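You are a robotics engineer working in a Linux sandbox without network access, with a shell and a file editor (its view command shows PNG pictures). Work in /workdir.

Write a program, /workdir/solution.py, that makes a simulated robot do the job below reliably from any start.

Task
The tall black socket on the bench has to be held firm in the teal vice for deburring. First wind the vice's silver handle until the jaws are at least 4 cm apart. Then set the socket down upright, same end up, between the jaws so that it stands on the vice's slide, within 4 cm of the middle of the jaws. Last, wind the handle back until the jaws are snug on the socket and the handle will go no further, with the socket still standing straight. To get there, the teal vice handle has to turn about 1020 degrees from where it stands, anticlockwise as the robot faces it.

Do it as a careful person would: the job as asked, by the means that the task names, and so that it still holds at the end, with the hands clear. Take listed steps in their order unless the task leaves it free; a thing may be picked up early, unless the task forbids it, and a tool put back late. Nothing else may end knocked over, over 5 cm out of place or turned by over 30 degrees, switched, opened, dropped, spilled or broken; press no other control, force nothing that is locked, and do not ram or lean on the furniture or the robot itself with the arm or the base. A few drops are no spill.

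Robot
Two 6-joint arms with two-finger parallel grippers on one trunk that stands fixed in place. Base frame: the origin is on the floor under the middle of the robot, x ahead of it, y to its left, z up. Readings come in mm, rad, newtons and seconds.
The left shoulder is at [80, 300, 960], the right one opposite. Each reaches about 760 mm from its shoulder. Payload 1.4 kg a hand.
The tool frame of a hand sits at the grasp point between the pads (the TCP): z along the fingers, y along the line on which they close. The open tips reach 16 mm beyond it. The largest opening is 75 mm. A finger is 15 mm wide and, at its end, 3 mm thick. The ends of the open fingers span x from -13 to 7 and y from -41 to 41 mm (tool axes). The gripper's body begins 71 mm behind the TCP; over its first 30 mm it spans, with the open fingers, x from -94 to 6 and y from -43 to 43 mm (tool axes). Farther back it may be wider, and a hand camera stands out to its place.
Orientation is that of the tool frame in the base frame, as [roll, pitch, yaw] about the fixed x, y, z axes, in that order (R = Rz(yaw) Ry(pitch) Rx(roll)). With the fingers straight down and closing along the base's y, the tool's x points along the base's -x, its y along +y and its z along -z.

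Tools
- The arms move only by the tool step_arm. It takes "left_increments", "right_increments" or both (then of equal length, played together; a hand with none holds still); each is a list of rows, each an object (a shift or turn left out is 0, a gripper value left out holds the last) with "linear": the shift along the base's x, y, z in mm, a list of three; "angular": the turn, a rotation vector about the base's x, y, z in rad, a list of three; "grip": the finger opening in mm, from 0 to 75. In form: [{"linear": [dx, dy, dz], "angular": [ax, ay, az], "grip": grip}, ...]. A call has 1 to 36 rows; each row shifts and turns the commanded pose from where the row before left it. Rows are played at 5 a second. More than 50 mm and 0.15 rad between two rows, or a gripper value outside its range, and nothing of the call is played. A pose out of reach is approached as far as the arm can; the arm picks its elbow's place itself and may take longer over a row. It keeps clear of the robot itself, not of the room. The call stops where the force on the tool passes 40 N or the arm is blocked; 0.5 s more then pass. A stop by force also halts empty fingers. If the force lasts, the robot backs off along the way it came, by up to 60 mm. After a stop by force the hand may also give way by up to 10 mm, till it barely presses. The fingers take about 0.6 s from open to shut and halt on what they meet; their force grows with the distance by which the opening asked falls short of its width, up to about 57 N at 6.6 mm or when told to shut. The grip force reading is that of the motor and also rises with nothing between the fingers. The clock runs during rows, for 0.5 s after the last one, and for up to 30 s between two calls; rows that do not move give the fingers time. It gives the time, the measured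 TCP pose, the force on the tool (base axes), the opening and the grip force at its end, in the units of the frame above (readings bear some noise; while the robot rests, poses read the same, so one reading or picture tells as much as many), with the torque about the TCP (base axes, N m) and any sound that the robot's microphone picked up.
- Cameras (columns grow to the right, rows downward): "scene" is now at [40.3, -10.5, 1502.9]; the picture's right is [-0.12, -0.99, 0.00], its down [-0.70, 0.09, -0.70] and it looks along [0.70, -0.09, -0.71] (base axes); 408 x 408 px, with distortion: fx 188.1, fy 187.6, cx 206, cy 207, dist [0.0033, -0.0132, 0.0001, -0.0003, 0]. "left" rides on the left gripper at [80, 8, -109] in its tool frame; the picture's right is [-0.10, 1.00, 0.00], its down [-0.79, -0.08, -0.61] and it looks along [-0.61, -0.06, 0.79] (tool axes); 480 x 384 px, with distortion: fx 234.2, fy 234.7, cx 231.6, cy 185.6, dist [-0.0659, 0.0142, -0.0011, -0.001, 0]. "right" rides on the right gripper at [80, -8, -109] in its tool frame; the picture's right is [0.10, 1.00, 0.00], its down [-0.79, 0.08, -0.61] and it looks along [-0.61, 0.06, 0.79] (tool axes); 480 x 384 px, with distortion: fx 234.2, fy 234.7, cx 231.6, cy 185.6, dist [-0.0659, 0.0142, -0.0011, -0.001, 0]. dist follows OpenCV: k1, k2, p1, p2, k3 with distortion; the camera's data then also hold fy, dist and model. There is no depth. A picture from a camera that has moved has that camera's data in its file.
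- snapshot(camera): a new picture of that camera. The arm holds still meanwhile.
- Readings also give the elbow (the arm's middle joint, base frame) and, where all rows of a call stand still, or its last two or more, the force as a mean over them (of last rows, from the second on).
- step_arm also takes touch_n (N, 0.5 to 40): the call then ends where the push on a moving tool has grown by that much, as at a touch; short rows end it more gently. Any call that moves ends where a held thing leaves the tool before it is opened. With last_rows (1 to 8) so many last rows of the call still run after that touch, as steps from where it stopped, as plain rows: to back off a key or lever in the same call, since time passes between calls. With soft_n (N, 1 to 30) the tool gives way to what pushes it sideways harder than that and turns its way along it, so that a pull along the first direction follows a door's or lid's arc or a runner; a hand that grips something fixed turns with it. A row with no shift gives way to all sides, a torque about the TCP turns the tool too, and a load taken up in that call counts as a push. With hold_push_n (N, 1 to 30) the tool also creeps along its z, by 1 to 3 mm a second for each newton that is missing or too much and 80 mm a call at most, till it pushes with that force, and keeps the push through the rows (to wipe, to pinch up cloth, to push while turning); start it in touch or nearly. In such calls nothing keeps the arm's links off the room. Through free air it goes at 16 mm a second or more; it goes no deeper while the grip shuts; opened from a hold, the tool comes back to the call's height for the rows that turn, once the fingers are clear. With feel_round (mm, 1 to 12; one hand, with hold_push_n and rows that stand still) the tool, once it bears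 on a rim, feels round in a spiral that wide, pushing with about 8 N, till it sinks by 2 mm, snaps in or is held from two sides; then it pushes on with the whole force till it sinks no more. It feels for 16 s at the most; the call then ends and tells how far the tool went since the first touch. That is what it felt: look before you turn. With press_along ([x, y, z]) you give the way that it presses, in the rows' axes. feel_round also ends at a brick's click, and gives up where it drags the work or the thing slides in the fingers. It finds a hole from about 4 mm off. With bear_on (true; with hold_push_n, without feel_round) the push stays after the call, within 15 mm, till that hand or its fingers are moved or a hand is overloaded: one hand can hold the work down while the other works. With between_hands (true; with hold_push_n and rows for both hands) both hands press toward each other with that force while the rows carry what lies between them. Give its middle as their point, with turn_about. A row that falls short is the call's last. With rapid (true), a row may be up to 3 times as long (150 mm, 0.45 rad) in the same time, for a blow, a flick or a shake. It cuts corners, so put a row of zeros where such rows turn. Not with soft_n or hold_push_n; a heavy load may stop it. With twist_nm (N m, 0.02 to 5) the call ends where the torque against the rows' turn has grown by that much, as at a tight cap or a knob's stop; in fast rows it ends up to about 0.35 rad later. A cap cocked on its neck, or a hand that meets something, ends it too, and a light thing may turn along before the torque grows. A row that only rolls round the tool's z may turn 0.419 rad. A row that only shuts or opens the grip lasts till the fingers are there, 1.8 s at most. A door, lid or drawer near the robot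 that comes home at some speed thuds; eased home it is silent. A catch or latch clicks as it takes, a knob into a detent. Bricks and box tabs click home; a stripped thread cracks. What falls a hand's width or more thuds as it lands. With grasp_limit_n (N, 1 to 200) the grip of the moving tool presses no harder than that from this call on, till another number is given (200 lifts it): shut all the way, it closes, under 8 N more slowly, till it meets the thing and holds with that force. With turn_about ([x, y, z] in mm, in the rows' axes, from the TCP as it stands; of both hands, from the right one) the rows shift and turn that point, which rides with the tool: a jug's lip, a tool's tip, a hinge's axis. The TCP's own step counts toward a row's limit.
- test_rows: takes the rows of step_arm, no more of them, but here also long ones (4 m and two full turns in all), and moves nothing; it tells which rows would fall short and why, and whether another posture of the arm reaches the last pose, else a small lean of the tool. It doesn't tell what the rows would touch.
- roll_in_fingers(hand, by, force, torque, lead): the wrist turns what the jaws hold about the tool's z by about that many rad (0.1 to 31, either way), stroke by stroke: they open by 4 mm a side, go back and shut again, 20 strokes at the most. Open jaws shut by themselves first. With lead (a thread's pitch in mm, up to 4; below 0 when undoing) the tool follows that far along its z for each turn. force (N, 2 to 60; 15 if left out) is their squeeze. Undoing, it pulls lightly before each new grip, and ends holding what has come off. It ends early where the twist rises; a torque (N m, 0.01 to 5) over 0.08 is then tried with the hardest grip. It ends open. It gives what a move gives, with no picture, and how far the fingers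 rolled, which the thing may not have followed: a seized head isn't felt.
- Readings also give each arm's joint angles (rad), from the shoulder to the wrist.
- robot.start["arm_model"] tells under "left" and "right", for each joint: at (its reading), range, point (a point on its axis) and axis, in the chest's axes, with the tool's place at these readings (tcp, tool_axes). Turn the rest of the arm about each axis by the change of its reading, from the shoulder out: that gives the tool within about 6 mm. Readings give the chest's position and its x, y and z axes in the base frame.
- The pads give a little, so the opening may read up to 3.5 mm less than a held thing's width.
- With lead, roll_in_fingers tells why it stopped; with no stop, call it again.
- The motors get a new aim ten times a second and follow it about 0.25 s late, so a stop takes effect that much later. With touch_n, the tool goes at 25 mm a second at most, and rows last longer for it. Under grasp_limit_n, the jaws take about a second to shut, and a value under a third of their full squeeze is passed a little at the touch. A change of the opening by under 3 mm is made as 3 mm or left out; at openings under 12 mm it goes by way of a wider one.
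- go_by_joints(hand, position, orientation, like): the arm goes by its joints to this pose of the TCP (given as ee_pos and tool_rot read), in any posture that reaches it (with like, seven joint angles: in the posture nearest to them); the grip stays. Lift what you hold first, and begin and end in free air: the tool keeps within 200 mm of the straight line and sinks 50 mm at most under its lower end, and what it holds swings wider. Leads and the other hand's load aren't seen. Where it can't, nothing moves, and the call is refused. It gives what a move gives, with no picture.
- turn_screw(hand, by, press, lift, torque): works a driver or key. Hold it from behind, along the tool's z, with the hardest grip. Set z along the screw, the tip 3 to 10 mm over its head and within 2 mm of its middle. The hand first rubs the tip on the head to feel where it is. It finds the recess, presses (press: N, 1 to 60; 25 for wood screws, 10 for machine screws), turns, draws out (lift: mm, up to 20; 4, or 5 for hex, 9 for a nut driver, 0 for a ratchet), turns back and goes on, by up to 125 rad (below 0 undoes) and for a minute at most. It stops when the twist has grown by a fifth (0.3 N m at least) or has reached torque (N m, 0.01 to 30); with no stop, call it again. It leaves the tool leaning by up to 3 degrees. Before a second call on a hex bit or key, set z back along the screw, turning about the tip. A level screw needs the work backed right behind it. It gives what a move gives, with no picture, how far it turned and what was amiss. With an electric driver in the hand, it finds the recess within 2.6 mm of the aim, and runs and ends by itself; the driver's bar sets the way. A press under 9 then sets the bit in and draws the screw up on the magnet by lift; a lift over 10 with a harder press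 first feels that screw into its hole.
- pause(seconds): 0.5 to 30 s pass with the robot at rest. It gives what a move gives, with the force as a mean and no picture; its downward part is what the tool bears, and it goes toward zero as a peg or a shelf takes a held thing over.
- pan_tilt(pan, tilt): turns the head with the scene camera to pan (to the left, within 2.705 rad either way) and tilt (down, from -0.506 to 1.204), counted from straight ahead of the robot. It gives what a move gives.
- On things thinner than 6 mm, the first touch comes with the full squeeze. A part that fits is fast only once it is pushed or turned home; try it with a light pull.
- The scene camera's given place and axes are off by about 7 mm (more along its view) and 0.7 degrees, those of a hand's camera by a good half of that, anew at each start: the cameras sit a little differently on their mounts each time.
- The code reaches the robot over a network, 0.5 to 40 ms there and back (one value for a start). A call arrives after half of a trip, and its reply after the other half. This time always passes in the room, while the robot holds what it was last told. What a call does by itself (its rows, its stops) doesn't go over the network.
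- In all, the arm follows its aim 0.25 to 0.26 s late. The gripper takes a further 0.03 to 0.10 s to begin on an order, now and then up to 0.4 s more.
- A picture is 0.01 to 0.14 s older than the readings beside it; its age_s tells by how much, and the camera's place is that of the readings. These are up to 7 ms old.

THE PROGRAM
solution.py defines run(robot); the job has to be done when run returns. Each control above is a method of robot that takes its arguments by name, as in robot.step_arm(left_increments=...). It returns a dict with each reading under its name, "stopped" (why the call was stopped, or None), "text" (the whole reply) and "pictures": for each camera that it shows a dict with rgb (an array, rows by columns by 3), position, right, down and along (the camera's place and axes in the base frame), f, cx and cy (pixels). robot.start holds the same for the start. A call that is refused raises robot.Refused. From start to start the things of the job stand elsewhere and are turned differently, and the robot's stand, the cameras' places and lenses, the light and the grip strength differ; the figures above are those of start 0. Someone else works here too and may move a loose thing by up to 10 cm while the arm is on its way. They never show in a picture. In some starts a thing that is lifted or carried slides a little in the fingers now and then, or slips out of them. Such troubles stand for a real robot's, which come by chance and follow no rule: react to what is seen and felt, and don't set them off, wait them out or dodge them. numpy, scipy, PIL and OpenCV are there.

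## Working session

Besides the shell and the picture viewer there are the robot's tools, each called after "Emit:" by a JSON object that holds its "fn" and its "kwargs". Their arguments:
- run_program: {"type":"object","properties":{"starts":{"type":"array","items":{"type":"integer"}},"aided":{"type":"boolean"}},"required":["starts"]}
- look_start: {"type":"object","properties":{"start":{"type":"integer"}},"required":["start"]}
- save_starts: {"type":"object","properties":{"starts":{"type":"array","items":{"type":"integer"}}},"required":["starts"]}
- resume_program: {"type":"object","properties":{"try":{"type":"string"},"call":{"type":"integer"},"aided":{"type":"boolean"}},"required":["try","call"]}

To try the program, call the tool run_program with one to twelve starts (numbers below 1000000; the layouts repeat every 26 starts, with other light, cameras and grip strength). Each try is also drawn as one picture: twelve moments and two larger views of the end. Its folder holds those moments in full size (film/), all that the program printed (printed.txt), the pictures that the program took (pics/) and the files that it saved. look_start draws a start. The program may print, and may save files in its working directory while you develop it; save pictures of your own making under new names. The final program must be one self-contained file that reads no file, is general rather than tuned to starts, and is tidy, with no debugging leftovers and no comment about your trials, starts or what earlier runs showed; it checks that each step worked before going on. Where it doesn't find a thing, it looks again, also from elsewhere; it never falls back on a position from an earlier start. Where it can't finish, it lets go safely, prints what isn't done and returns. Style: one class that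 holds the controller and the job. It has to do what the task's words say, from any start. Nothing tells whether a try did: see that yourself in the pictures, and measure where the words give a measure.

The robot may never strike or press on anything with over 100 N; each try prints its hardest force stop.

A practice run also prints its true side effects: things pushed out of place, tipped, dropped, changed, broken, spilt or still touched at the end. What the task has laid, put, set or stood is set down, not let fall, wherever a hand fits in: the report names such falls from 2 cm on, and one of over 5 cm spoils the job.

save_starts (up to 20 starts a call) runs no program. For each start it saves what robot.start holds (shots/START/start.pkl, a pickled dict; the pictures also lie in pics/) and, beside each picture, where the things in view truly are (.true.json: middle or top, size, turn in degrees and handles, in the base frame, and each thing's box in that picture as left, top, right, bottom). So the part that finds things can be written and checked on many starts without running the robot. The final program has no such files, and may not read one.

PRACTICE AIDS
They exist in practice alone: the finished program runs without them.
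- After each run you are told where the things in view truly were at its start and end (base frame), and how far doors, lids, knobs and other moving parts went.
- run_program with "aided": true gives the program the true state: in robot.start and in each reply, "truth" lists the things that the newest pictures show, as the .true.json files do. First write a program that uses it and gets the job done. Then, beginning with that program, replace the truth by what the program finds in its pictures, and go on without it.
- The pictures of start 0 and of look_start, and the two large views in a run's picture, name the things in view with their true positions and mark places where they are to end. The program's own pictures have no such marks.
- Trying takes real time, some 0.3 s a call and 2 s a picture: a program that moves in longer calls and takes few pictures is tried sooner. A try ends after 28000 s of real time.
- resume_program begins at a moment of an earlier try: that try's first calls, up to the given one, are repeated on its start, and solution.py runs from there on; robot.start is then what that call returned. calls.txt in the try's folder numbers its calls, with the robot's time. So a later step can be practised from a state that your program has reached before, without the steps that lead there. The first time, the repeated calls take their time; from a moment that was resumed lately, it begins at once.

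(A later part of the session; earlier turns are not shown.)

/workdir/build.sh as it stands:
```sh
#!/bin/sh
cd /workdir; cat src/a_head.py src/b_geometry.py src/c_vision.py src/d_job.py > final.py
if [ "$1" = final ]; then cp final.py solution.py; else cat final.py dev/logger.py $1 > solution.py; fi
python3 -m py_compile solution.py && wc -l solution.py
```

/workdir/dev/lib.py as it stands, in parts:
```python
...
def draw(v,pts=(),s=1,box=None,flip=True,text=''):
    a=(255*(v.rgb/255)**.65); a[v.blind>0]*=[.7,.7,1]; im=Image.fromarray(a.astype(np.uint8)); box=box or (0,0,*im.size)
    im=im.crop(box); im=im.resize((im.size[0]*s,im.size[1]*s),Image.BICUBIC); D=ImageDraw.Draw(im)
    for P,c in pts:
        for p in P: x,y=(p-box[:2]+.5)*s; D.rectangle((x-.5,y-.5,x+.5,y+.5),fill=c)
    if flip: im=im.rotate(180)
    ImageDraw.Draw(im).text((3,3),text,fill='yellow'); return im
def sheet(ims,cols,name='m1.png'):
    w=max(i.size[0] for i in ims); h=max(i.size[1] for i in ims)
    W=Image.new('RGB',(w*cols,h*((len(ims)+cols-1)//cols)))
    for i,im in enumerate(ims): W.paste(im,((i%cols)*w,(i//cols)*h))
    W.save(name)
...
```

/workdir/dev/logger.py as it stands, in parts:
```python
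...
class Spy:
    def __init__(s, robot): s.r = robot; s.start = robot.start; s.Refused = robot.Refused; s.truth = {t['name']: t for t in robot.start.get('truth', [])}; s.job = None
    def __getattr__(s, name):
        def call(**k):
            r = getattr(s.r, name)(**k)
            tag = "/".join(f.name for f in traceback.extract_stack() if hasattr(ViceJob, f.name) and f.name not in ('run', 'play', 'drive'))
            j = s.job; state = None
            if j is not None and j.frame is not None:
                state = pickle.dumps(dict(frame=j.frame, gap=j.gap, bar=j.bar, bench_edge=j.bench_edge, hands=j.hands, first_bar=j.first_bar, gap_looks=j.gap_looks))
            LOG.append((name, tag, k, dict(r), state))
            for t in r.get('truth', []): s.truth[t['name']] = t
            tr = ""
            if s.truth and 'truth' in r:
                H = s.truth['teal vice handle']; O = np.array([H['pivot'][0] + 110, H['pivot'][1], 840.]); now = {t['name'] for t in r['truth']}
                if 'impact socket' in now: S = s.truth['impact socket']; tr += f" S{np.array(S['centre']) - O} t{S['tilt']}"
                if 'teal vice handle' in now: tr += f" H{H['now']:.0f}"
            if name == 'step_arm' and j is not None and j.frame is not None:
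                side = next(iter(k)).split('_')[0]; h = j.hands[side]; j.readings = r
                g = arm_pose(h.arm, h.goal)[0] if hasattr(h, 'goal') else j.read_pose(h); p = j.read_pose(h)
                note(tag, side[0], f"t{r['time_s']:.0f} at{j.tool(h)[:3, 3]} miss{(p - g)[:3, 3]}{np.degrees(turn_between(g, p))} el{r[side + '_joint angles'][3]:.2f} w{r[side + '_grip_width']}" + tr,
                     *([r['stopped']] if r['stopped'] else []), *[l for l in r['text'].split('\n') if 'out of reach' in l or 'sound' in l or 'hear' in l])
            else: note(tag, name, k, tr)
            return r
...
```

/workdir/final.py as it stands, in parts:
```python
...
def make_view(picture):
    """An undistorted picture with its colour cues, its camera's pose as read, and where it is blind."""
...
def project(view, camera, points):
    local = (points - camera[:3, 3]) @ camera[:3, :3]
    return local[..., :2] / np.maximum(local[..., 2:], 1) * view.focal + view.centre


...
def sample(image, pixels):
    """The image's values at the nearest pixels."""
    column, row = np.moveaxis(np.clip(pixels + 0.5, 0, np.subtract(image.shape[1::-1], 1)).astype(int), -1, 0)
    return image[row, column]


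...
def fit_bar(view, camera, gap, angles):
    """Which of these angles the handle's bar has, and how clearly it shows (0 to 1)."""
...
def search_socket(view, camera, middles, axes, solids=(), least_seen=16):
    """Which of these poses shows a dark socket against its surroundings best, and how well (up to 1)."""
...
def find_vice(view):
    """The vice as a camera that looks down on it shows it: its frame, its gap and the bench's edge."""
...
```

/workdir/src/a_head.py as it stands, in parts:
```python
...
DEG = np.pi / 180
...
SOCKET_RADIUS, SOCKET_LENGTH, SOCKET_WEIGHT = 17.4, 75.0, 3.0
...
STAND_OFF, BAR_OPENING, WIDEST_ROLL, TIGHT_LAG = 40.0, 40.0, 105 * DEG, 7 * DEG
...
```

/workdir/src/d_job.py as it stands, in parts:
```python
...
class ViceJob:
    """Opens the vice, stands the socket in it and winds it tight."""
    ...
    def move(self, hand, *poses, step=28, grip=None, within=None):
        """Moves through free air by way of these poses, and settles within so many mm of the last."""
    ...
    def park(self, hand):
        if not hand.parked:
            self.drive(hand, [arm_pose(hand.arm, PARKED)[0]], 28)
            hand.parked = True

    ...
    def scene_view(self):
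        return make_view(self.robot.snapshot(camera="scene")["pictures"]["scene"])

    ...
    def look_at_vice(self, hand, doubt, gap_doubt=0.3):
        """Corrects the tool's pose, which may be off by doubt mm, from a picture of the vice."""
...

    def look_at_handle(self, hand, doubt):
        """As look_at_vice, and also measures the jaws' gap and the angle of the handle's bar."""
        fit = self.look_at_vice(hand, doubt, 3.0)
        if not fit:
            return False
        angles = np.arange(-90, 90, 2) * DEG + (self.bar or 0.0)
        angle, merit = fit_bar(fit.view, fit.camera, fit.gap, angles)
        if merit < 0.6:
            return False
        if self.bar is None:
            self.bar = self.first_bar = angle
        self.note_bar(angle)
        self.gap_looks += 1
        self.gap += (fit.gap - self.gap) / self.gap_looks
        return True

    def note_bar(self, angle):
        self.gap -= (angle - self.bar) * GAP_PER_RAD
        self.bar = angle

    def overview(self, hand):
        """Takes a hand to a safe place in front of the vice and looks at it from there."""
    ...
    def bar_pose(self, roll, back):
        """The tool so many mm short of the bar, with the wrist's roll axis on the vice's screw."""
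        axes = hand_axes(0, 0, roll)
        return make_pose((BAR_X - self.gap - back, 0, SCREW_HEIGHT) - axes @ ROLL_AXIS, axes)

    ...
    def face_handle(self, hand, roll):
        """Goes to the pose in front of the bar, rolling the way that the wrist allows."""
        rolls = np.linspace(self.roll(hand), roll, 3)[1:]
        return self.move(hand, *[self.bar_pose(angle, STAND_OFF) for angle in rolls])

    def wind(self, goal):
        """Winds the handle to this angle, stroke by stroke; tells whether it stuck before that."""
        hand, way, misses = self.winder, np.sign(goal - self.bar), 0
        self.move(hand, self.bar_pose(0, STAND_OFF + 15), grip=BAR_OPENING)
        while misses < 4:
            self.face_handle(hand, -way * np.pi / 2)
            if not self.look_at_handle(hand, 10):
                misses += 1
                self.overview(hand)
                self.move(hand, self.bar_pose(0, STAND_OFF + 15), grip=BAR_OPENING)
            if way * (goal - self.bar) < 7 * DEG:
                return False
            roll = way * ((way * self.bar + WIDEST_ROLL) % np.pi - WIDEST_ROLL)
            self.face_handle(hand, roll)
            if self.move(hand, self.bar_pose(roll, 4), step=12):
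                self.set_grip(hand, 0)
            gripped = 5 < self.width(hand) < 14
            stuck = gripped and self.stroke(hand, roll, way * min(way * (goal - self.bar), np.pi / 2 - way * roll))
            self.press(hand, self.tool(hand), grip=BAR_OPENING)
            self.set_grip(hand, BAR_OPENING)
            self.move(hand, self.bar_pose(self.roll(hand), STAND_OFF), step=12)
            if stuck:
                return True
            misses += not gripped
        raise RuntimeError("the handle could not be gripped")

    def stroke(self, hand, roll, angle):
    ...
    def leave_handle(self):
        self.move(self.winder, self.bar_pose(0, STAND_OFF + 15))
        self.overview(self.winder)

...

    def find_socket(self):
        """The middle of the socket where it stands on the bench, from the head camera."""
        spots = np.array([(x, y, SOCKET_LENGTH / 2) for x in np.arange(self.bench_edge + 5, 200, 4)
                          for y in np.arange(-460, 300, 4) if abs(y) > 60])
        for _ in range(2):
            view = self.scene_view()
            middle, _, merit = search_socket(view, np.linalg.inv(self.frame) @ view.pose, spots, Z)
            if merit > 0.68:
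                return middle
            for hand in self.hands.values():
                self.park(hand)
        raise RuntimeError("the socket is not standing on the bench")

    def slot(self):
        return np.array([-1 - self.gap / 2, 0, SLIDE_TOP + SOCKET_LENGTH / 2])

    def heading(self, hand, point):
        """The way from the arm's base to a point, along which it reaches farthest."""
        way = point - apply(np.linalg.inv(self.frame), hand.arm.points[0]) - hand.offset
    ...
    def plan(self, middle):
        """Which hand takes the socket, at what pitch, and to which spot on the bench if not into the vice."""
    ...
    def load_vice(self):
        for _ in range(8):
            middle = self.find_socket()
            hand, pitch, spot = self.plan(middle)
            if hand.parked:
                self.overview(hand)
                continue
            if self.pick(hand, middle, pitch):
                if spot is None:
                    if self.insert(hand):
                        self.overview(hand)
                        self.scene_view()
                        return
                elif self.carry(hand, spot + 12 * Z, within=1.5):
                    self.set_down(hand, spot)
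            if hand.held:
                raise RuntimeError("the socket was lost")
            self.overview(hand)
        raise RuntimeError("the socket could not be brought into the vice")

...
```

Emit:
{"fn": "run_program", "kwargs": {"starts": [2], "aided": true}}

```text
start 2: the program ran to its end; ended at 177 s after 89 calls; force stops 0; side effects: none; picture: runs/009_start2/film.png
truly, at the start (base frame, mm): teal vice handle middle [533.0, 70.0, 915.0], turned to 1620.0 degrees (shut 0.0, open 2880.0); impact socket middle [610.0, -150.0, 877.0], turned -90.0 degrees; teal vice jaws top [630.0, 70.0, 937.0], turned -90.0 degrees; socket middle [600.0, 251.0, 859.0], turned -90.0 degrees; teal vice jaw middle [622.0, 70.0, 930.0], slid to 27.0 (shut 0.0, open 48.0)
truly, at the end (base frame, mm): teal vice handle middle [514.0, 70.0, 915.0], turned to 2789.3 degrees (shut 0.0, open 2880.0); impact socket middle [610.0, -150.0, 877.0], turned -90.0 degrees; teal vice jaws top [630.0, 70.0, 937.0], turned -90.0 degrees; teal vice jaw middle [602.0, 70.0, 930.0], slid to 46.5 (shut 0.0, open 48.0); moving half of the red hose pliers middle [447.0, 766.0, 936.0], turned to 0.0 degrees (shut 0.0, open 30.0); hose pliers middle [463.0, 758.0, 936.0], turned -85.0 degrees; socket middle [600.0, 251.0, 859.0], turned -90.0 degrees
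truly, parts that move: teal vice handle turns from 0 (shut) to 2880 (open) degrees: 1620 at the start, 1619.5 to 2789.3 on the way, 2789.3 at the end; teal vice jaw slides from 0 (shut) to 48 (open) mm: 27 at the start, 27 to 46.5 on the way, 46.5 at the end; moving half of the red hose pliers turns from 0 (shut) to 30 (open) degrees: 0 at the start, 0 to 0 on the way, 0 at the end
Stopped because the socket is out of reach. Not done: stand the socket in the vice; tighten the vice.
```

```bash
cd /workdir && cut -c1-200 runs/009_start2/notes.txt | sed 's/open_vice\///' | (head -42; echo ...; tail -32)
```

```text
  0      fit_mount [ 1.6 -1.4  0.6] 0.78
  0      fit_mount [  6.2  -1.2 -12.3] 0.85
  0      fit_vice share 0.75 n171 d[ 12.6  10.1 -16.3][-0.  -0.  -0.8] gap 27.0>26.9
  1 overview/park l t3 at[-320.7  368.3  196.6] miss[-0.7 -0.3  0. ][-0.1 -0.1 -0.1] el1.71 w75.0 S[ -33. -220.   37.] t0 H1620
  2 overview/move r t6 at[-230.8 -131.3  121.8] miss[-0.8 -1.3 -3.2][-0.2  0.5 -0.3] el2.31 w75.0 S[ -33. -220.   37.] t0 H1620
  3 overview/look_at_handle/look_at_vice/hand_view snapshot {'camera': 'right'}  S[ -33. -220.   37.] t0 H1620
  3      fit_vice share 0.87 n254 d[3.  9.  4.7][ 1.2 -0.2 -0.4] gap 26.9>28.2
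  3      fit_bar -87 0.98
  4 wind/move r t9 at[-168.5   -0.8   31.8] miss[ 1.2 -0.7  0.8][ 0.5  0.1 -0.2] el1.86 w40.0 S[ -33. -220.   37.] t0 H1620
  5 wind/face_handle/move r t13 at[-156.3   46.8   71.5] miss[-1.7  2.7 -3.5][-1.1  0.2  0.5] el1.81 w40.0 S[ -33. -220.   37.] t0 H1620
  6 wind/look_at_handle/look_at_vice/hand_view snapshot {'camera': 'right'}  S[ -33. -220.   37.] t0 H1620
  6      fit_vice share 0.81 n282 d[-6.  -2.9 -1.6][ 0.2 -0.4  1. ] gap 28.2>28.2
  6      fit_bar -90 0.97
  7 wind/face_handle/move r t14 at[-155.9   44.7   76.2] miss[-1.2  0.6  1.1][ 0.1 -0.2  0.1] el1.79 w40.0 S[ -33. -220.   37.] t0 H1620
  8 wind/move r t16 at[-118.4   45.7   76.8] miss[0.3 1.7 1.7][ 0.3 -0.2  0.3] el1.66 w40.0 S[ -33. -220.   37.] t0 H1620
  9 wind/set_grip r t17 at[-118.3   45.9   76.3] miss[0.4 1.9 1.2][ 0.7 -0.   0.3] el1.66 w8.7 S[ -33. -220.   37.] t0 H1620
 10 wind/stroke/press r t20 at[-119.9   21.7   35.6] miss[-1.2  0.2 -1. ][ 0.6  0.2 -0.1] el1.67 w8.7 S[ -32. -220.   37.] t0 H1680
 11 wind/stroke/press r t23 at[-120.4  -24.6   36.3] miss[-0.6 -1.5 -1.3][ 1.2  0.  -0.4] el1.67 w8.7 S[ -31. -220.   37.] t0 H1741
 12 wind/stroke/press r t26 at[-121.6  -46.1   75.1] miss[-0.9 -2.2  0.1][ 1.  -0.1 -0.8] el1.67 w8.7 S[ -30. -220.   37.] t0 H1799
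 13 wind/press r t27 at[-121.7  -46.    75.1] miss[-0.1  0.1 -0. ][-0.3  0.1  0.1] el1.67 w39.7 S[ -30. -220.   37.] t0 H1799
 14 wind/set_grip r t28 at[-121.6  -46.2   75.3] miss[ 0.  -0.1  0.2][-0.3  0.1  0.1] el1.67 w39.7 S[ -30. -220.   37.] t0 H1799
 15 wind/move r t30 at[-157.1  -49.6   76.7] miss[ 0.7 -5.6  2.3][ 0.5 -0.3 -0.9] el1.81 w39.7 S[ -30. -220.   37.] t0 H1799
 16 wind/face_handle/move r t36 at[-157.9   47.5   74.9] miss[-0.3  3.5 -0. ][ 0.  -0.   0.5] el1.79 w39.7 S[ -30. -220.   37.] t0 H1799
 17 wind/look_at_handle/look_at_vice/hand_view snapshot {'camera': 'right'}  S[ -30. -220.   37.] t0 H1799
 17      fit_vice share 0.83 n287 d[ 3.4 -1.4 -0.7][-0.1 -0.1 -0.2] gap 31.2>30.2
 17      fit_bar -269 0.93
 18 wind/face_handle/move r t37 at[-157.    40.4   71.6] miss[ 0.4 -3.6 -4.1][-0.4  0.2 -0.4] el1.81 w39.7 S[ -30. -220.   37.] t0 H1799
 19 wind/move r t39 at[-122.5   48.5   76.9] miss[-1.2  4.5  1.2][-0.  -0.2  0.3] el1.67 w39.7 S[ -30. -220.   37.] t0 H1799
 20 wind/set_grip r t41 at[-122.4   48.6   76.5] miss[-1.1  4.6  0.8][ 0.1 -0.1  0.4] el1.67 w8.7 S[ -30. -220.   37.] t0 H1799
 21 wind/stroke/press r t44 at[-123.6   22.8   32.4] miss[-2.2  0.9 -4.5][0.3 0.8 0.2] el1.68 w8.7 S[ -29. -220.   37.] t0 H1860
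 22 wind/stroke/press r t46 at[-124.7  -27.7   32.6] miss[-2.2 -5.  -4.7][ 0.5  0.7 -1.6] el1.69 w8.7 S[ -28. -220.   37.] t0 H1921
 23 wind/stroke/press r t49 at[-126.2  -51.3   74.9] miss[-2.7 -7.3 -0.1][ 1.2 -0.2 -2.4] el1.69 w8.7 S[ -27. -220.   37.] t0 H1979
 24 wind/press r t50 at[-125.4  -49.3   76.3] miss[0.7 2.  1.4][-0.2  0.2  0.6] el1.69 w39.7 S[ -27. -220.   37.] t0 H1979
 25 wind/set_grip r t51 at[-125.4  -49.3   76.4] miss[0.7 2.  1.5][-0.2  0.2  0.6] el1.69 w39.7 S[ -27. -220.   37.] t0 H1979
 26 wind/move r t53 at[-158.7  -46.4   74.3] miss[ 1.7 -2.4  0.1][-0.2  0.4 -0.6] el1.81 w39.7 S[ -27. -220.   37.] t0 H1979
 27 wind/face_handle/move r t59 at[-162.9   44.6   72.7] miss[-2.5  0.6 -2.3][-0.3 -0.1  0.7] el1.82 w39.7 S[ -27. -220.   37.] t0 H1979
 28 wind/look_at_handle/look_at_vice/hand_view snapshot {'camera': 'right'}  S[ -27. -220.   37.] t0 H1979
 28      fit_vice share 0.82 n289 d[-0.6 -0.   0.1][ 0.1  0.  -0.1] gap 33.9>33.6
 28      fit_bar -448 0.96
 29 wind/face_handle/move r t61 at[-159.7   43.4   76.4] miss[ 0.6 -0.6  0.3][ 0.2 -0.1 -0.3] el1.81 w39.7 S[ -27. -220.   37.] t0 H1979
 30 wind/move r t62 at[-125.    47.4   78. ] miss[-0.7  3.4  1.9][-0.   0.   0.6] el1.68 w39.7 S[ -27. -220.   37.] t0 H1979
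 31 wind/set_grip r t64 at[-124.7   47.3   76.6] miss[-0.4  3.3  0.5][-0.3  0.   0.6] el1.68 w8.7 S[ -27. -220.   37.] t0 H1979
...
 67 wind/stroke/press r t140 at[-137.   -48.2   74.8] miss[-2.3 -4.2 -0.2][ 1.3 -0.3 -1.7] el1.73 w8.7 S[ -15. -220.   37.] t0 H2699
 68 wind/press r t142 at[-136.3  -47.    75. ] miss[0.7 1.2 0.2][-0.1  0.3 -0.1] el1.72 w39.7 S[ -15. -220.   37.] t0 H2699
 69 wind/set_grip r t143 at[-136.3  -47.    75.1] miss[0.7 1.2 0.3][-0.1  0.3 -0.1] el1.72 w39.7 S[ -15. -220.   37.] t0 H2699
 70 wind/move r t144 at[-169.5  -45.6   73.4] miss[ 2.1 -1.6 -0.7][-0.2  0.5 -0.7] el1.84 w39.7 S[ -15. -220.   37.] t0 H2699
 71 wind/face_handle/move r t151 at[-173.6   44.4   73.1] miss[-2.   0.4 -1.9][-0.  -0.4  0.7] el1.86 w39.7 S[ -15. -220.   37.] t0 H2699
 72 wind/look_at_handle/look_at_vice/hand_view snapshot {'camera': 'right'}  S[ -15. -220.   37.] t0 H2699
 72      fit_vice share 0.81 n298 d[ 0.1 -0.3  0.3][ 0.1 -0.1 -0.1] gap 45.1>44.2
 72      fit_bar -1168 0.97
 73 wind/face_handle/move r t152 at[-169.5   44.3   76.1] miss[ 2.   0.3 -0.2][-0.1  0.3 -0.6] el1.84 w39.7 S[ -15. -220.   37.] t0 H2699
 74 wind/move r t154 at[-137.    44.4   77.9] miss[-1.5  0.4  1.6][ 0.1 -0.3  0.6] el1.74 w39.7 S[ -15. -220.   37.] t0 H2699
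 75 wind/set_grip r t155 at[-136.5   45.1   77.2] miss[-1.   1.1  0.9][-0.1 -0.1  0.6] el1.74 w8.7 S[ -15. -220.   37.] t0 H2699
 76 wind/stroke/press r t158 at[-137.4   22.4   35.7] miss[-1.9 -0.1 -1.5][ 0.9  0.5 -0.3] el1.74 w8.7 S[ -14. -220.   37.] t0 H2759
 77 wind/stroke/press r t160 at[-138.2   -0.7   28.9] miss[-1.7 -0.7 -2.1][ 0.9  0.4 -0.7] el1.74 w8.7 S[ -14. -220.   37.] t0 H2789
 78 wind/press r t161 at[-137.9    0.4   29.7] miss[0.3 1.1 0.8][-0.1  0.   0. ] el1.73 w39.7 S[ -14. -220.   37.] t0 H2789
 79 wind/set_grip r t162 at[-137.8    0.4   29.7] miss[0.4 1.1 0.8][-0.  -0.1  0.1] el1.73 w39.7 S[ -14. -220.   37.] t0 H2789
 80 wind/move r t164 at[-172.1   -0.8   32.1] miss[ 0.9 -1.4  1.1][ 0.2  0.2 -0.5] el1.85 w39.7 S[ -14. -220.   37.] t0 H2789
 81 wind/face_handle/move r t168 at[-175.1   44.5   72.9] miss[-2.1  0.5 -2.1][-0.1 -0.2  0.6] el1.86 w39.7 S[ -14. -220.   37.] t0 H2789
 82 wind/look_at_handle/look_at_vice/hand_view snapshot {'camera': 'right'}  S[ -14. -220.   37.] t0 H2789
 82      fit_vice share 0.83 n301 d[-0.  -0.2 -0.7][-0.1 -0.1  0. ] gap 46.5>46.4
 82      fit_bar -1207 0.58
 83 wind/overview/move r t172 at[-231.1 -129.3  128.5] miss[-1.1  0.7  3.5][ 0.1 -0.1 -0.1] el2.31 w74.7 S[ -14. -220.   37.] t0 H2789
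 84 wind/overview/look_at_handle/look_at_vice/hand_view snapshot {'camera': 'right'}  S[ -14. -220.   37.] t0 H2789
 84      fit_vice share 0.87 n255 d[-0.   5.   4.2][-0.4  0.7 -0.3] gap 46.5>46.5
 84      fit_bar -1262 0.91
 85 wind/move r t174 at[-187.5   -2.8   29.2] miss[ 0.5 -2.8 -1.8][ 0.1  0.1 -0.5] el1.92 w39.7 S[ -14. -220.   37.] t0 H2789
 86 leave_handle/move r t175 at[-186.8    1.2   30.3] miss[ 1.2  1.2 -0.7][-0.5  0.3  0.2] el1.91 w39.7 S[ -14. -220.   37.] t0 H2789
 87 leave_handle/overview/move r t177 at[-230.  -127.8  127. ] miss[-0.1  2.2  2. ][ 0.1 -0.4  0.2] el2.34 w74.7 S[ -14. -220.   37.] t0 H2789
 88 leave_handle/overview/look_at_handle/look_at_vice/hand_view snapshot {'camera': 'right'}  S[ -14. -220.   37.] t0 H2789
 88      fit_vice share 0.86 n258 d[ 1.2 -0.3  0.5][-0.1  0.1 -0. ] gap 46.5>45.4
 88      fit_bar -1263 0.91
 89 load_vice/find_socket/scene_view snapshot {'camera': 'scene'}  S[ -14. -220.   37.] t0 H2789
 89      search_socket [177.7 292.   37.5] 0.80
```

```bash
cd /workdir && python3 - <<'E'
p='dev/logger.py'; s=open(p).read()
s=s.replace("s.job = None\n","s.job = None; H = s.truth.get('teal vice handle'); s.O = H and np.array([H['pivot'][0] + 110, H['pivot'][1], 840.])\n").replace("O = np.array([H['pivot'][0] + 110, H['pivot'][1], 840.]); now","O = s.O; now")
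open(p,'w').write(s)
E
cat >> dev/lib.py <<'E'
exec(open('/workdir/src/d_job.py').read())
def load(run):
    return pickle.load(open(glob.glob(f'/workdir/runs/{run}*/log.pkl')[0],'rb'))
def job_at(start,log,n):
    """the job as it stood when call n (1-based, as in notes) returned"""
    j=ViceJob.__new__(ViceJob); j.__dict__.update(pickle.loads(log[n-1][4])); j.readings=start
    for e in log[:n]:
        if 'left_ee_pos' in e[3]: j.readings=e[3]
    j.winder=j.hands['right']; j.robot=Record(snapshot=lambda camera: log[n-1][3]); return j
E
cat > dev/show.py <<'E'
from lib import *
start,log=load(sys.argv[1]); ims=[]; s=int(sys.argv[2])
for n in map(int,sys.argv[3:]):
    name,tag,k,r,_=log[n-1]; v=make_view(r['pictures'][k['camera']]); ims.append(draw(v,s=s,flip=k['camera']!='scene',text=f"{n} {tag}"))
sheet(ims,min(len(ims),4//s if s>1 else 4))
E
python3 dev/show.py 009 2 82 88 89
```

```text
(no output)
```

View /workdir/m1.png

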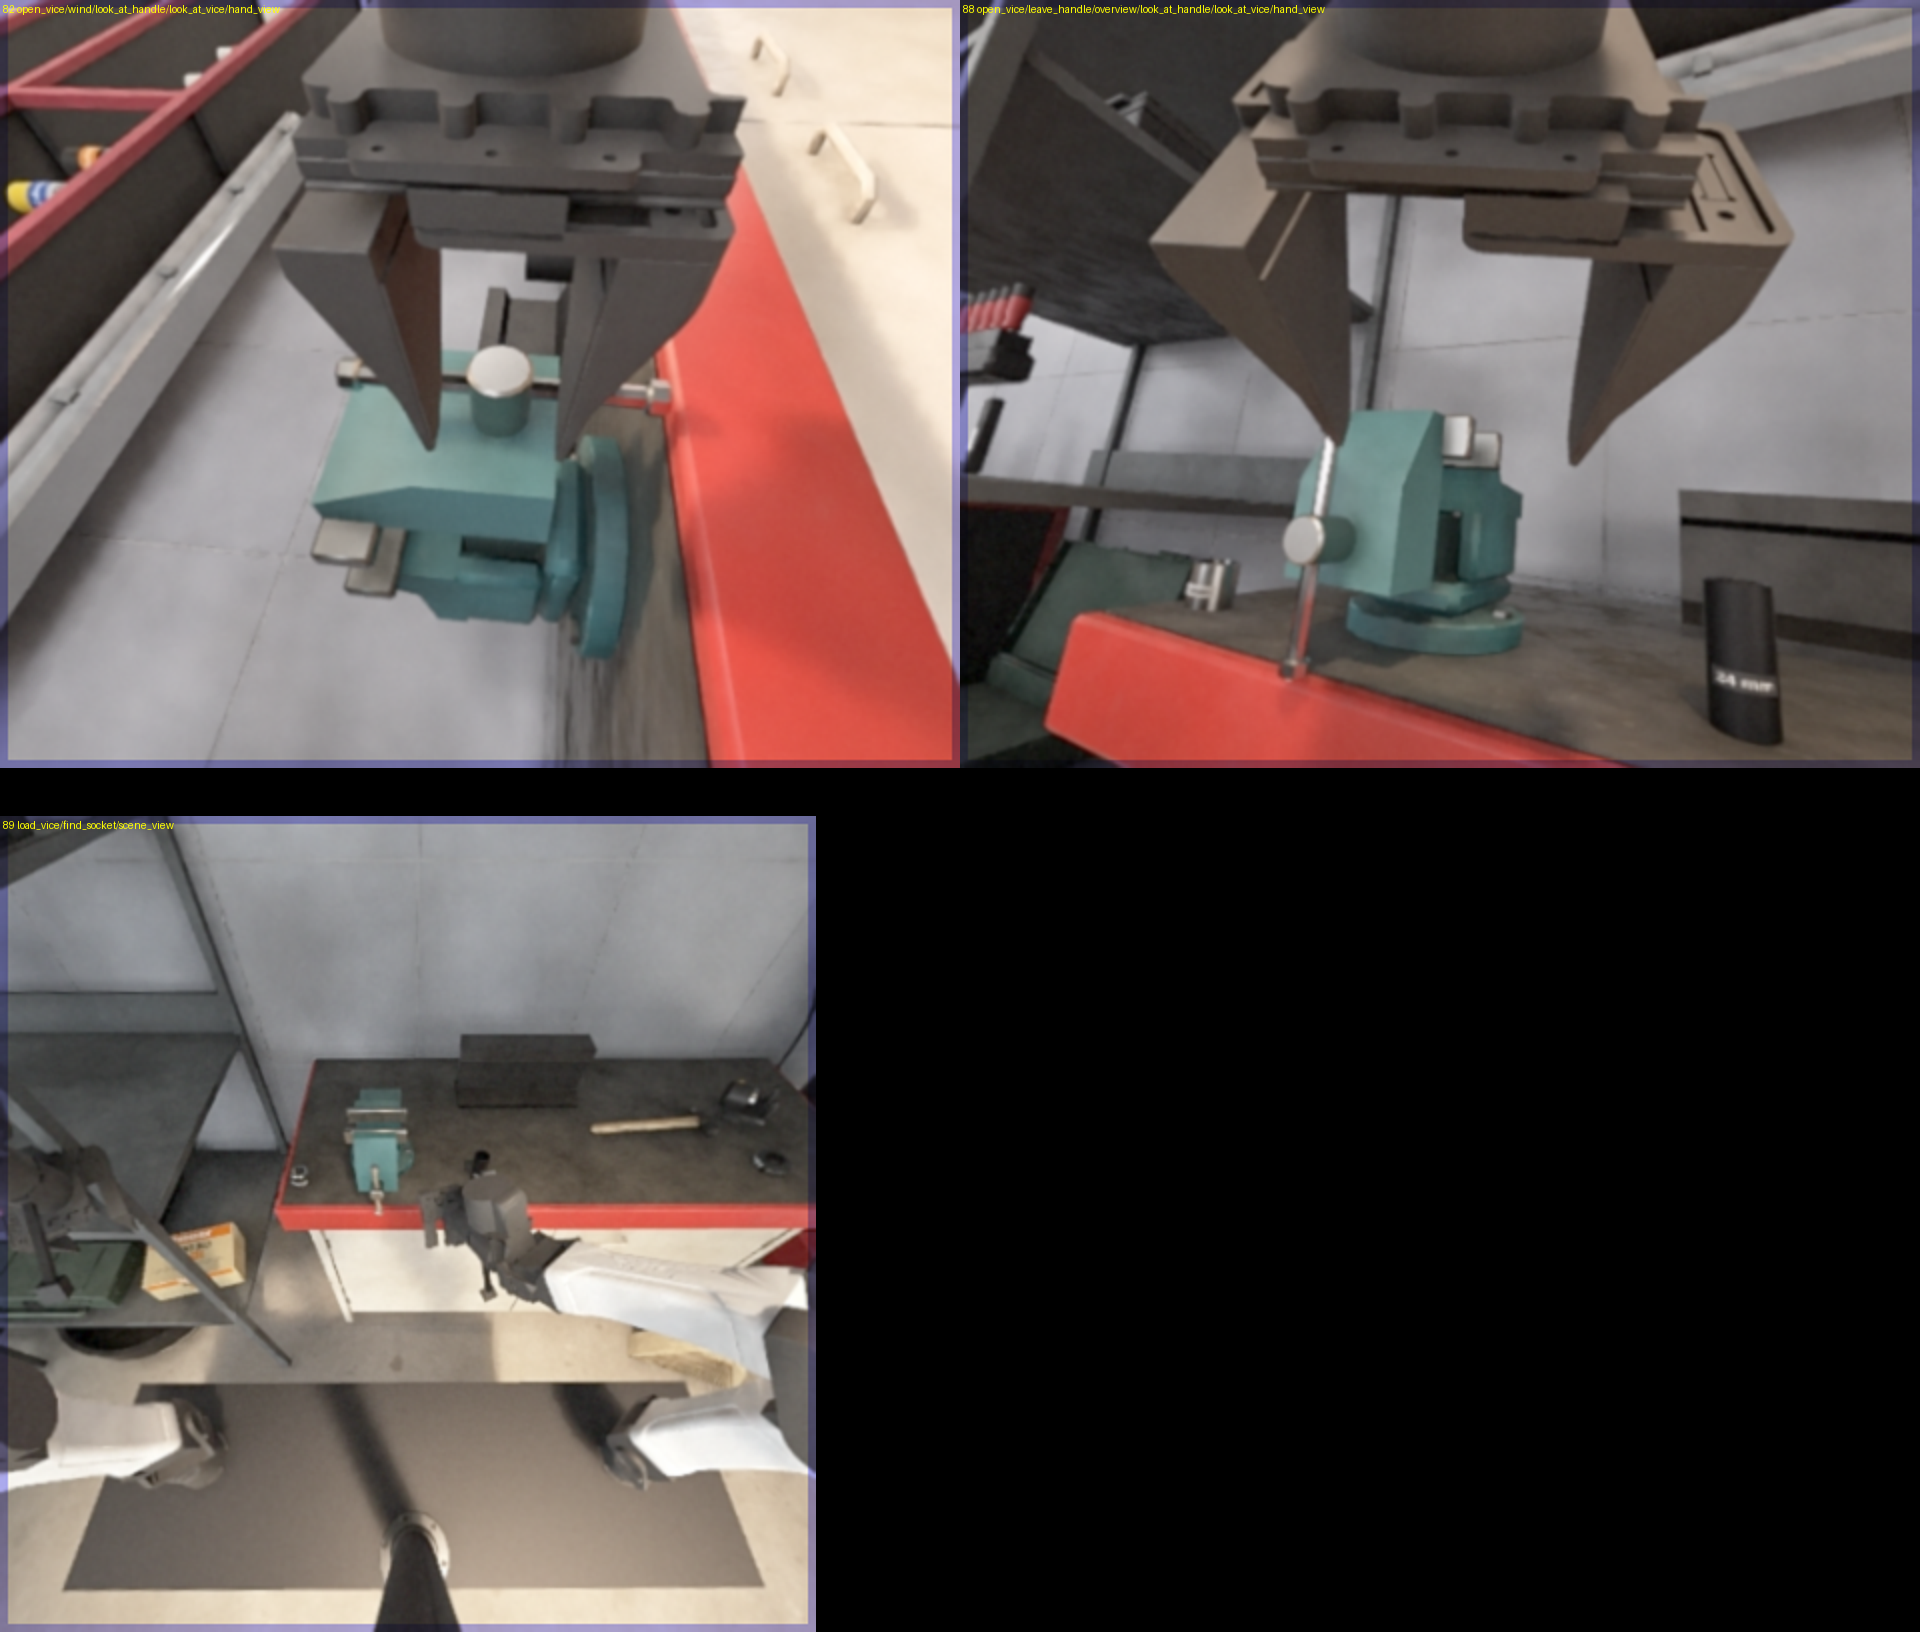

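```bash
cd /workdir && cat > dev/v7.py <<'E'
from lib import *
for s in range(0,26):
    st=pickle.load(open(f'shots/{s}/start.pkl','rb')); v=make_view(st['pictures']['scene'])
    f=find_vice(v); cam=np.linalg.inv(f.frame)@v.pose
    g=np.array([(x,y,37.5) for x in np.arange(f.bench_edge+5,200,4) for y in np.arange(-460,300,4) if abs(y)>60])
    bench=np.median(sample(v.light,project(v,cam,g))); out=''
    for k in range(3):
        m,a,q=search_socket(v,cam,g,Z); g=g[np.linalg.norm(g-m,axis=1)>40]
        core=sample(v.light,project(v,cam,m+np.outer([-5,5,15,25,35],Z)))
        out+=f' | {m[0]:4.0f} {m[1]:4.0f} q{q:.2f} d{np.median(core)-bench:.2f}'
    print(s,out)
E
python3 dev/v7.py
```

```text
0  |  -33 -220 q0.92 d-0.97 |  123  276 q0.83 d0.18 |  167  296 q0.82 d0.26
1  |  -30 -220 q0.94 d-0.76 |  162  288 q0.84 d0.16 |  118  272 q0.82 d0.26
2  |  -30 -220 q0.92 d-0.91 |  190  296 q0.80 d0.05 |  126  268 q0.80 d0.18
3  |  -30 -220 q0.81 d-0.97 |  174  296 q0.76 d0.32 |  -22   64 q0.66 d-0.15
4  |  -32 -216 q0.91 d-0.93 |  136  296 q0.82 d0.30 |   96  280 q0.81 d0.26
5  |  -33 -220 q0.88 d-0.82 |  171  264 q0.65 d0.37 |   75  268 q0.56 d-0.20
6  |  -30 -220 q0.84 d-0.75 |  158  292 q0.74 d0.43 |  -10   68 q0.69 d-0.40
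7  |  -33 -220 q0.86 d-0.77 |  191  296 q0.78 d0.37 |  127  264 q0.71 d0.29
8  |  -32 -216 q0.87 d-0.85 |  -88  200 q0.59 d0.08 |  -12   64 q0.59 d-0.01
9  |  -27 -224 q0.91 d-0.78 |  153  296 q0.77 d0.27 |  113  280 q0.77 d0.28
10  |  -30 -224 q0.95 d-0.71 |  114  268 q0.80 d0.40 |  162  288 q0.79 d0.36
11  |  -35 -220 q0.92 d-0.89 |  185  284 q0.82 d0.28 |  -51  220 q0.71 d-0.21
12  |  -38 -224 q0.92 d-0.70 |  142  272 q0.84 d0.49 |  186  292 q0.81 d0.42
13  |  -33 -220 q0.93 d-0.78 |  175  280 q0.77 d0.45 |  139  260 q0.63 d0.39
14  |  -33 -220 q0.84 d-0.98 |  179  276 q0.82 d0.18 |  139  256 q0.67 d0.11
15  |  -32 -220 q0.91 d-0.73 |   92  288 q0.60 d-0.34 |  192  276 q0.51 d0.46
16  |  -33 -224 q0.89 d-0.85 |  119  284 q0.76 d0.27 |    3   72 q0.68 d-0.33
17  |  -32 -220 q0.84 d-0.95 |  160  296 q0.76 d0.14 |  112  276 q0.73 d0.20
18  |  -32 -220 q0.87 d-0.83 |  196  296 q0.86 d0.19 |  132  268 q0.78 d0.35
19  |  -31 -216 q0.87 d-0.88 |  169  284 q0.81 d0.39 |  129  264 q0.67 d0.31
20  |  -31 -220 q0.88 d-0.80 |  145  276 q0.72 d0.49 |  -31   68 q0.68 d-0.28
21  |  -30 -220 q0.91 d-0.73 |   -6   68 q0.79 d-0.29 |  158  296 q0.74 d0.30
22  |  -37 -216 q0.88 d-0.74 |  171  296 q0.78 d0.46 |  -17   68 q0.67 d-0.21
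23  |  -28 -220 q0.85 d-0.89 |  100  288 q0.65 d0.24 |    4   68 q0.64 d-0.18
24  |  -34 -224 q0.89 d-0.78 |  170  260 q0.58 d0.51 |   86  284 q0.58 d-0.09
25  |  -31 -220 q0.88 d-0.89 |  181  280 q0.81 d0.14 |  141  260 q0.76 d0.06
```

```bash
cd /workdir && python3 - <<'E'
p='src/d_job.py'; s=open(p).read()
def rep(a,b):
    global s
    assert s.count(a)==1,(s.count(a),a); s=s.replace(a,b)
def between(a,b,new):
    global s
    i=s.index(a); j=s.index(b,i); s=s[:i]+new+s[j:]
between("    def find_socket","    def slot",'''    def find_socket(self):
        """The middle of the socket where it stands on the bench, from the head camera."""
        spots = np.array([(x, y, SOCKET_LENGTH / 2) for x in np.arange(self.bench_edge + 5, 200, 4)
                          for y in np.arange(-460, 300, 4) if abs(y) > 60 and np.hypot(x - 39, y) > 90])
        for hand in self.hands.values():
            self.park(hand)
        for _ in range(2):
            view = self.scene_view()
            camera = np.linalg.inv(self.frame) @ view.pose
            light = sample(view.light, project(view, camera, spots[:, None] + np.outer((-5, 5, 15, 25, 35), Z)))
            black = np.median(light, axis=1) < np.median(light) - 0.45
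            if black.any():
                middle, _, merit = search_socket(view, camera, spots[black], Z)
                if merit > 0.65:
                    return middle
        raise RuntimeError("the socket is not standing on the bench")

''')
between("    def look_at_handle","    def note_bar",'''    def look_at_handle(self, hand, doubt):
        """As look_at_vice, and also measures the jaws' gap and, where it shows, the angle of the bar."""
        fit = self.look_at_vice(hand, doubt, 3.0)
        if not fit:
            return False
        angle, merit = fit_bar(fit.view, fit.camera, fit.gap, np.arange(-90, 90, 2) * DEG + (self.bar or 0.0))
        if merit > 0.7:
            if self.bar is None:
                self.bar = self.first_bar = angle
            self.note_bar(angle)
        self.gap_looks += 1
        self.gap += (fit.gap - self.gap) / self.gap_looks
        return self.bar is not None

''')
between("        while misses < 4:","            roll = way * ((way",'''        while way * (goal - self.bar) > 7 * DEG:
            if misses > 3:
                raise RuntimeError("the handle could not be gripped")
            self.face_handle(hand, -way * np.pi / 2)
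            if not self.look_at_handle(hand, 10):
                self.leave_handle()
                self.move(hand, self.bar_pose(0, STAND_OFF + 15), grip=BAR_OPENING)
''')
rep('''            misses += not gripped
        raise RuntimeError("the handle could not be gripped")
''','''            misses += not gripped
        return False
''')
rep('''            hand, pitch, spot = self.plan(middle)
            if hand.parked:
                self.overview(hand)
                continue
''','''            hand, pitch, spot = self.plan(middle)
            for _ in self.hands:
                if hand.parked:
                    self.overview(hand)
                    hand, pitch, spot = self.plan(middle)
''')
rep('''                raise RuntimeError("the socket was lost")
            self.overview(hand)
''','''                raise RuntimeError("the socket was lost")
''')
open(p,'w').write(s)
E
cat > dev/ed.py <<'E'
class Ed:
    def __init__(s,p): s.p='/workdir/'+p; s.s=open(s.p).read()
    def rep(s,a,b):
        assert s.s.count(a)==1,(s.s.count(a),a); s.s=s.s.replace(a,b); s.save()
    def between(s,a,b,new):
        assert s.s.count(a)==1,(s.s.count(a),a)
        i=s.s.index(a); j=s.s.index(b,i) if b else len(s.s); s.s=s.s[:i]+new+s.s[j:]; s.save()
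    def save(s): open(s.p,'w').write(s.s)
E
./build.sh
```

```text
1053 solution.py
```

Emit:
{"fn": "run_program", "kwargs": {"starts": [2,0], "aided": true}}

```text
start 2: the program ran to its end; ended at 405 s after 240 calls; force stops 0; side effects: none; picture: runs/010_start2/film.png
truly, at the start (base frame, mm): teal vice handle middle [533.0, 70.0, 915.0], turned to 1620.0 degrees (shut 0.0, open 2880.0); impact socket middle [610.0, -150.0, 877.0], turned -90.0 degrees; teal vice jaws top [630.0, 70.0, 937.0], turned -90.0 degrees; socket middle [600.0, 251.0, 859.0], turned -90.0 degrees; teal vice jaw middle [622.0, 70.0, 930.0], slid to 27.0 (shut 0.0, open 48.0)
truly, at the end (base frame, mm): teal vice handle middle [528.0, 70.0, 915.0], turned to 1925.4 degrees (shut 0.0, open 2880.0); impact socket middle [625.0, 70.0, 974.0], turned -75.0 degrees; teal vice jaws top [630.0, 70.0, 937.0], turned -90.0 degrees; teal vice jaw middle [616.0, 70.0, 930.0], slid to 32.1 (shut 0.0, open 48.0); moving half of the red hose pliers middle [447.0, 766.0, 936.0], turned to 0.0 degrees (shut 0.0, open 30.0); hose pliers middle [463.0, 758.0, 936.0], turned -85.0 degrees; socket middle [600.0, 251.0, 859.0], turned -90.0 degrees
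truly, parts that move: teal vice handle turns from 0 (shut) to 2880 (open) degrees: 1620 at the start, 1619.5 to 2789.2 on the way, 1925.4 at the end; teal vice jaw slides from 0 (shut) to 48 (open) mm: 27 at the start, 27 to 46.5 on the way, 32.1 at the end; moving half of the red hose pliers turns from 0 (shut) to 30 (open) degrees: 0 at the start, 0 to 0 on the way, 0 at the end
The socket stands clamped in the vice.

start 0: the program ran to its end; ended at 458 s after 275 calls; force stops 0; side effects: none; picture: runs/010_start0/film.png
truly, at the start (base frame, mm): teal vice handle middle [633.0, 70.0, 915.0], turned to 1620.0 degrees (shut 0.0, open 2880.0); impact socket middle [710.0, -150.0, 877.0], turned -90.0 degrees; teal vice jaws top [729.0, 70.0, 937.0], turned -90.0 degrees; socket middle [700.0, 251.0, 859.0], turned -90.0 degrees; teal vice jaw middle [722.0, 70.0, 930.0], slid to 27.0 (shut 0.0, open 48.0)
truly, at the end (base frame, mm): teal vice handle middle [628.0, 70.0, 915.0], turned to 1925.2 degrees (shut 0.0, open 2880.0); impact socket middle [725.0, 87.0, 974.0], turned -45.0 degrees; teal vice jaw middle [716.0, 70.0, 930.0], slid to 32.1 (shut 0.0, open 48.0); socket middle [541.0, 622.0, 949.0], turned -101.0 degrees; socket middle [700.0, 251.0, 859.0], turned -90.0 degrees
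truly, parts that move: teal vice handle turns from 0 (shut) to 2880 (open) degrees: 1620 at the start, 1619.4 to 2789.2 on the way, 1925.2 at the end; teal vice jaw slides from 0 (shut) to 48 (open) mm: 27 at the start, 27 to 46.5 on the way, 32.1 at the end; moving half of the red hose pliers turns from 0 (shut) to 30 (open) degrees: 0 at the start, 0 to 0 on the way, 0 at the end
The socket stands clamped in the vice.
```

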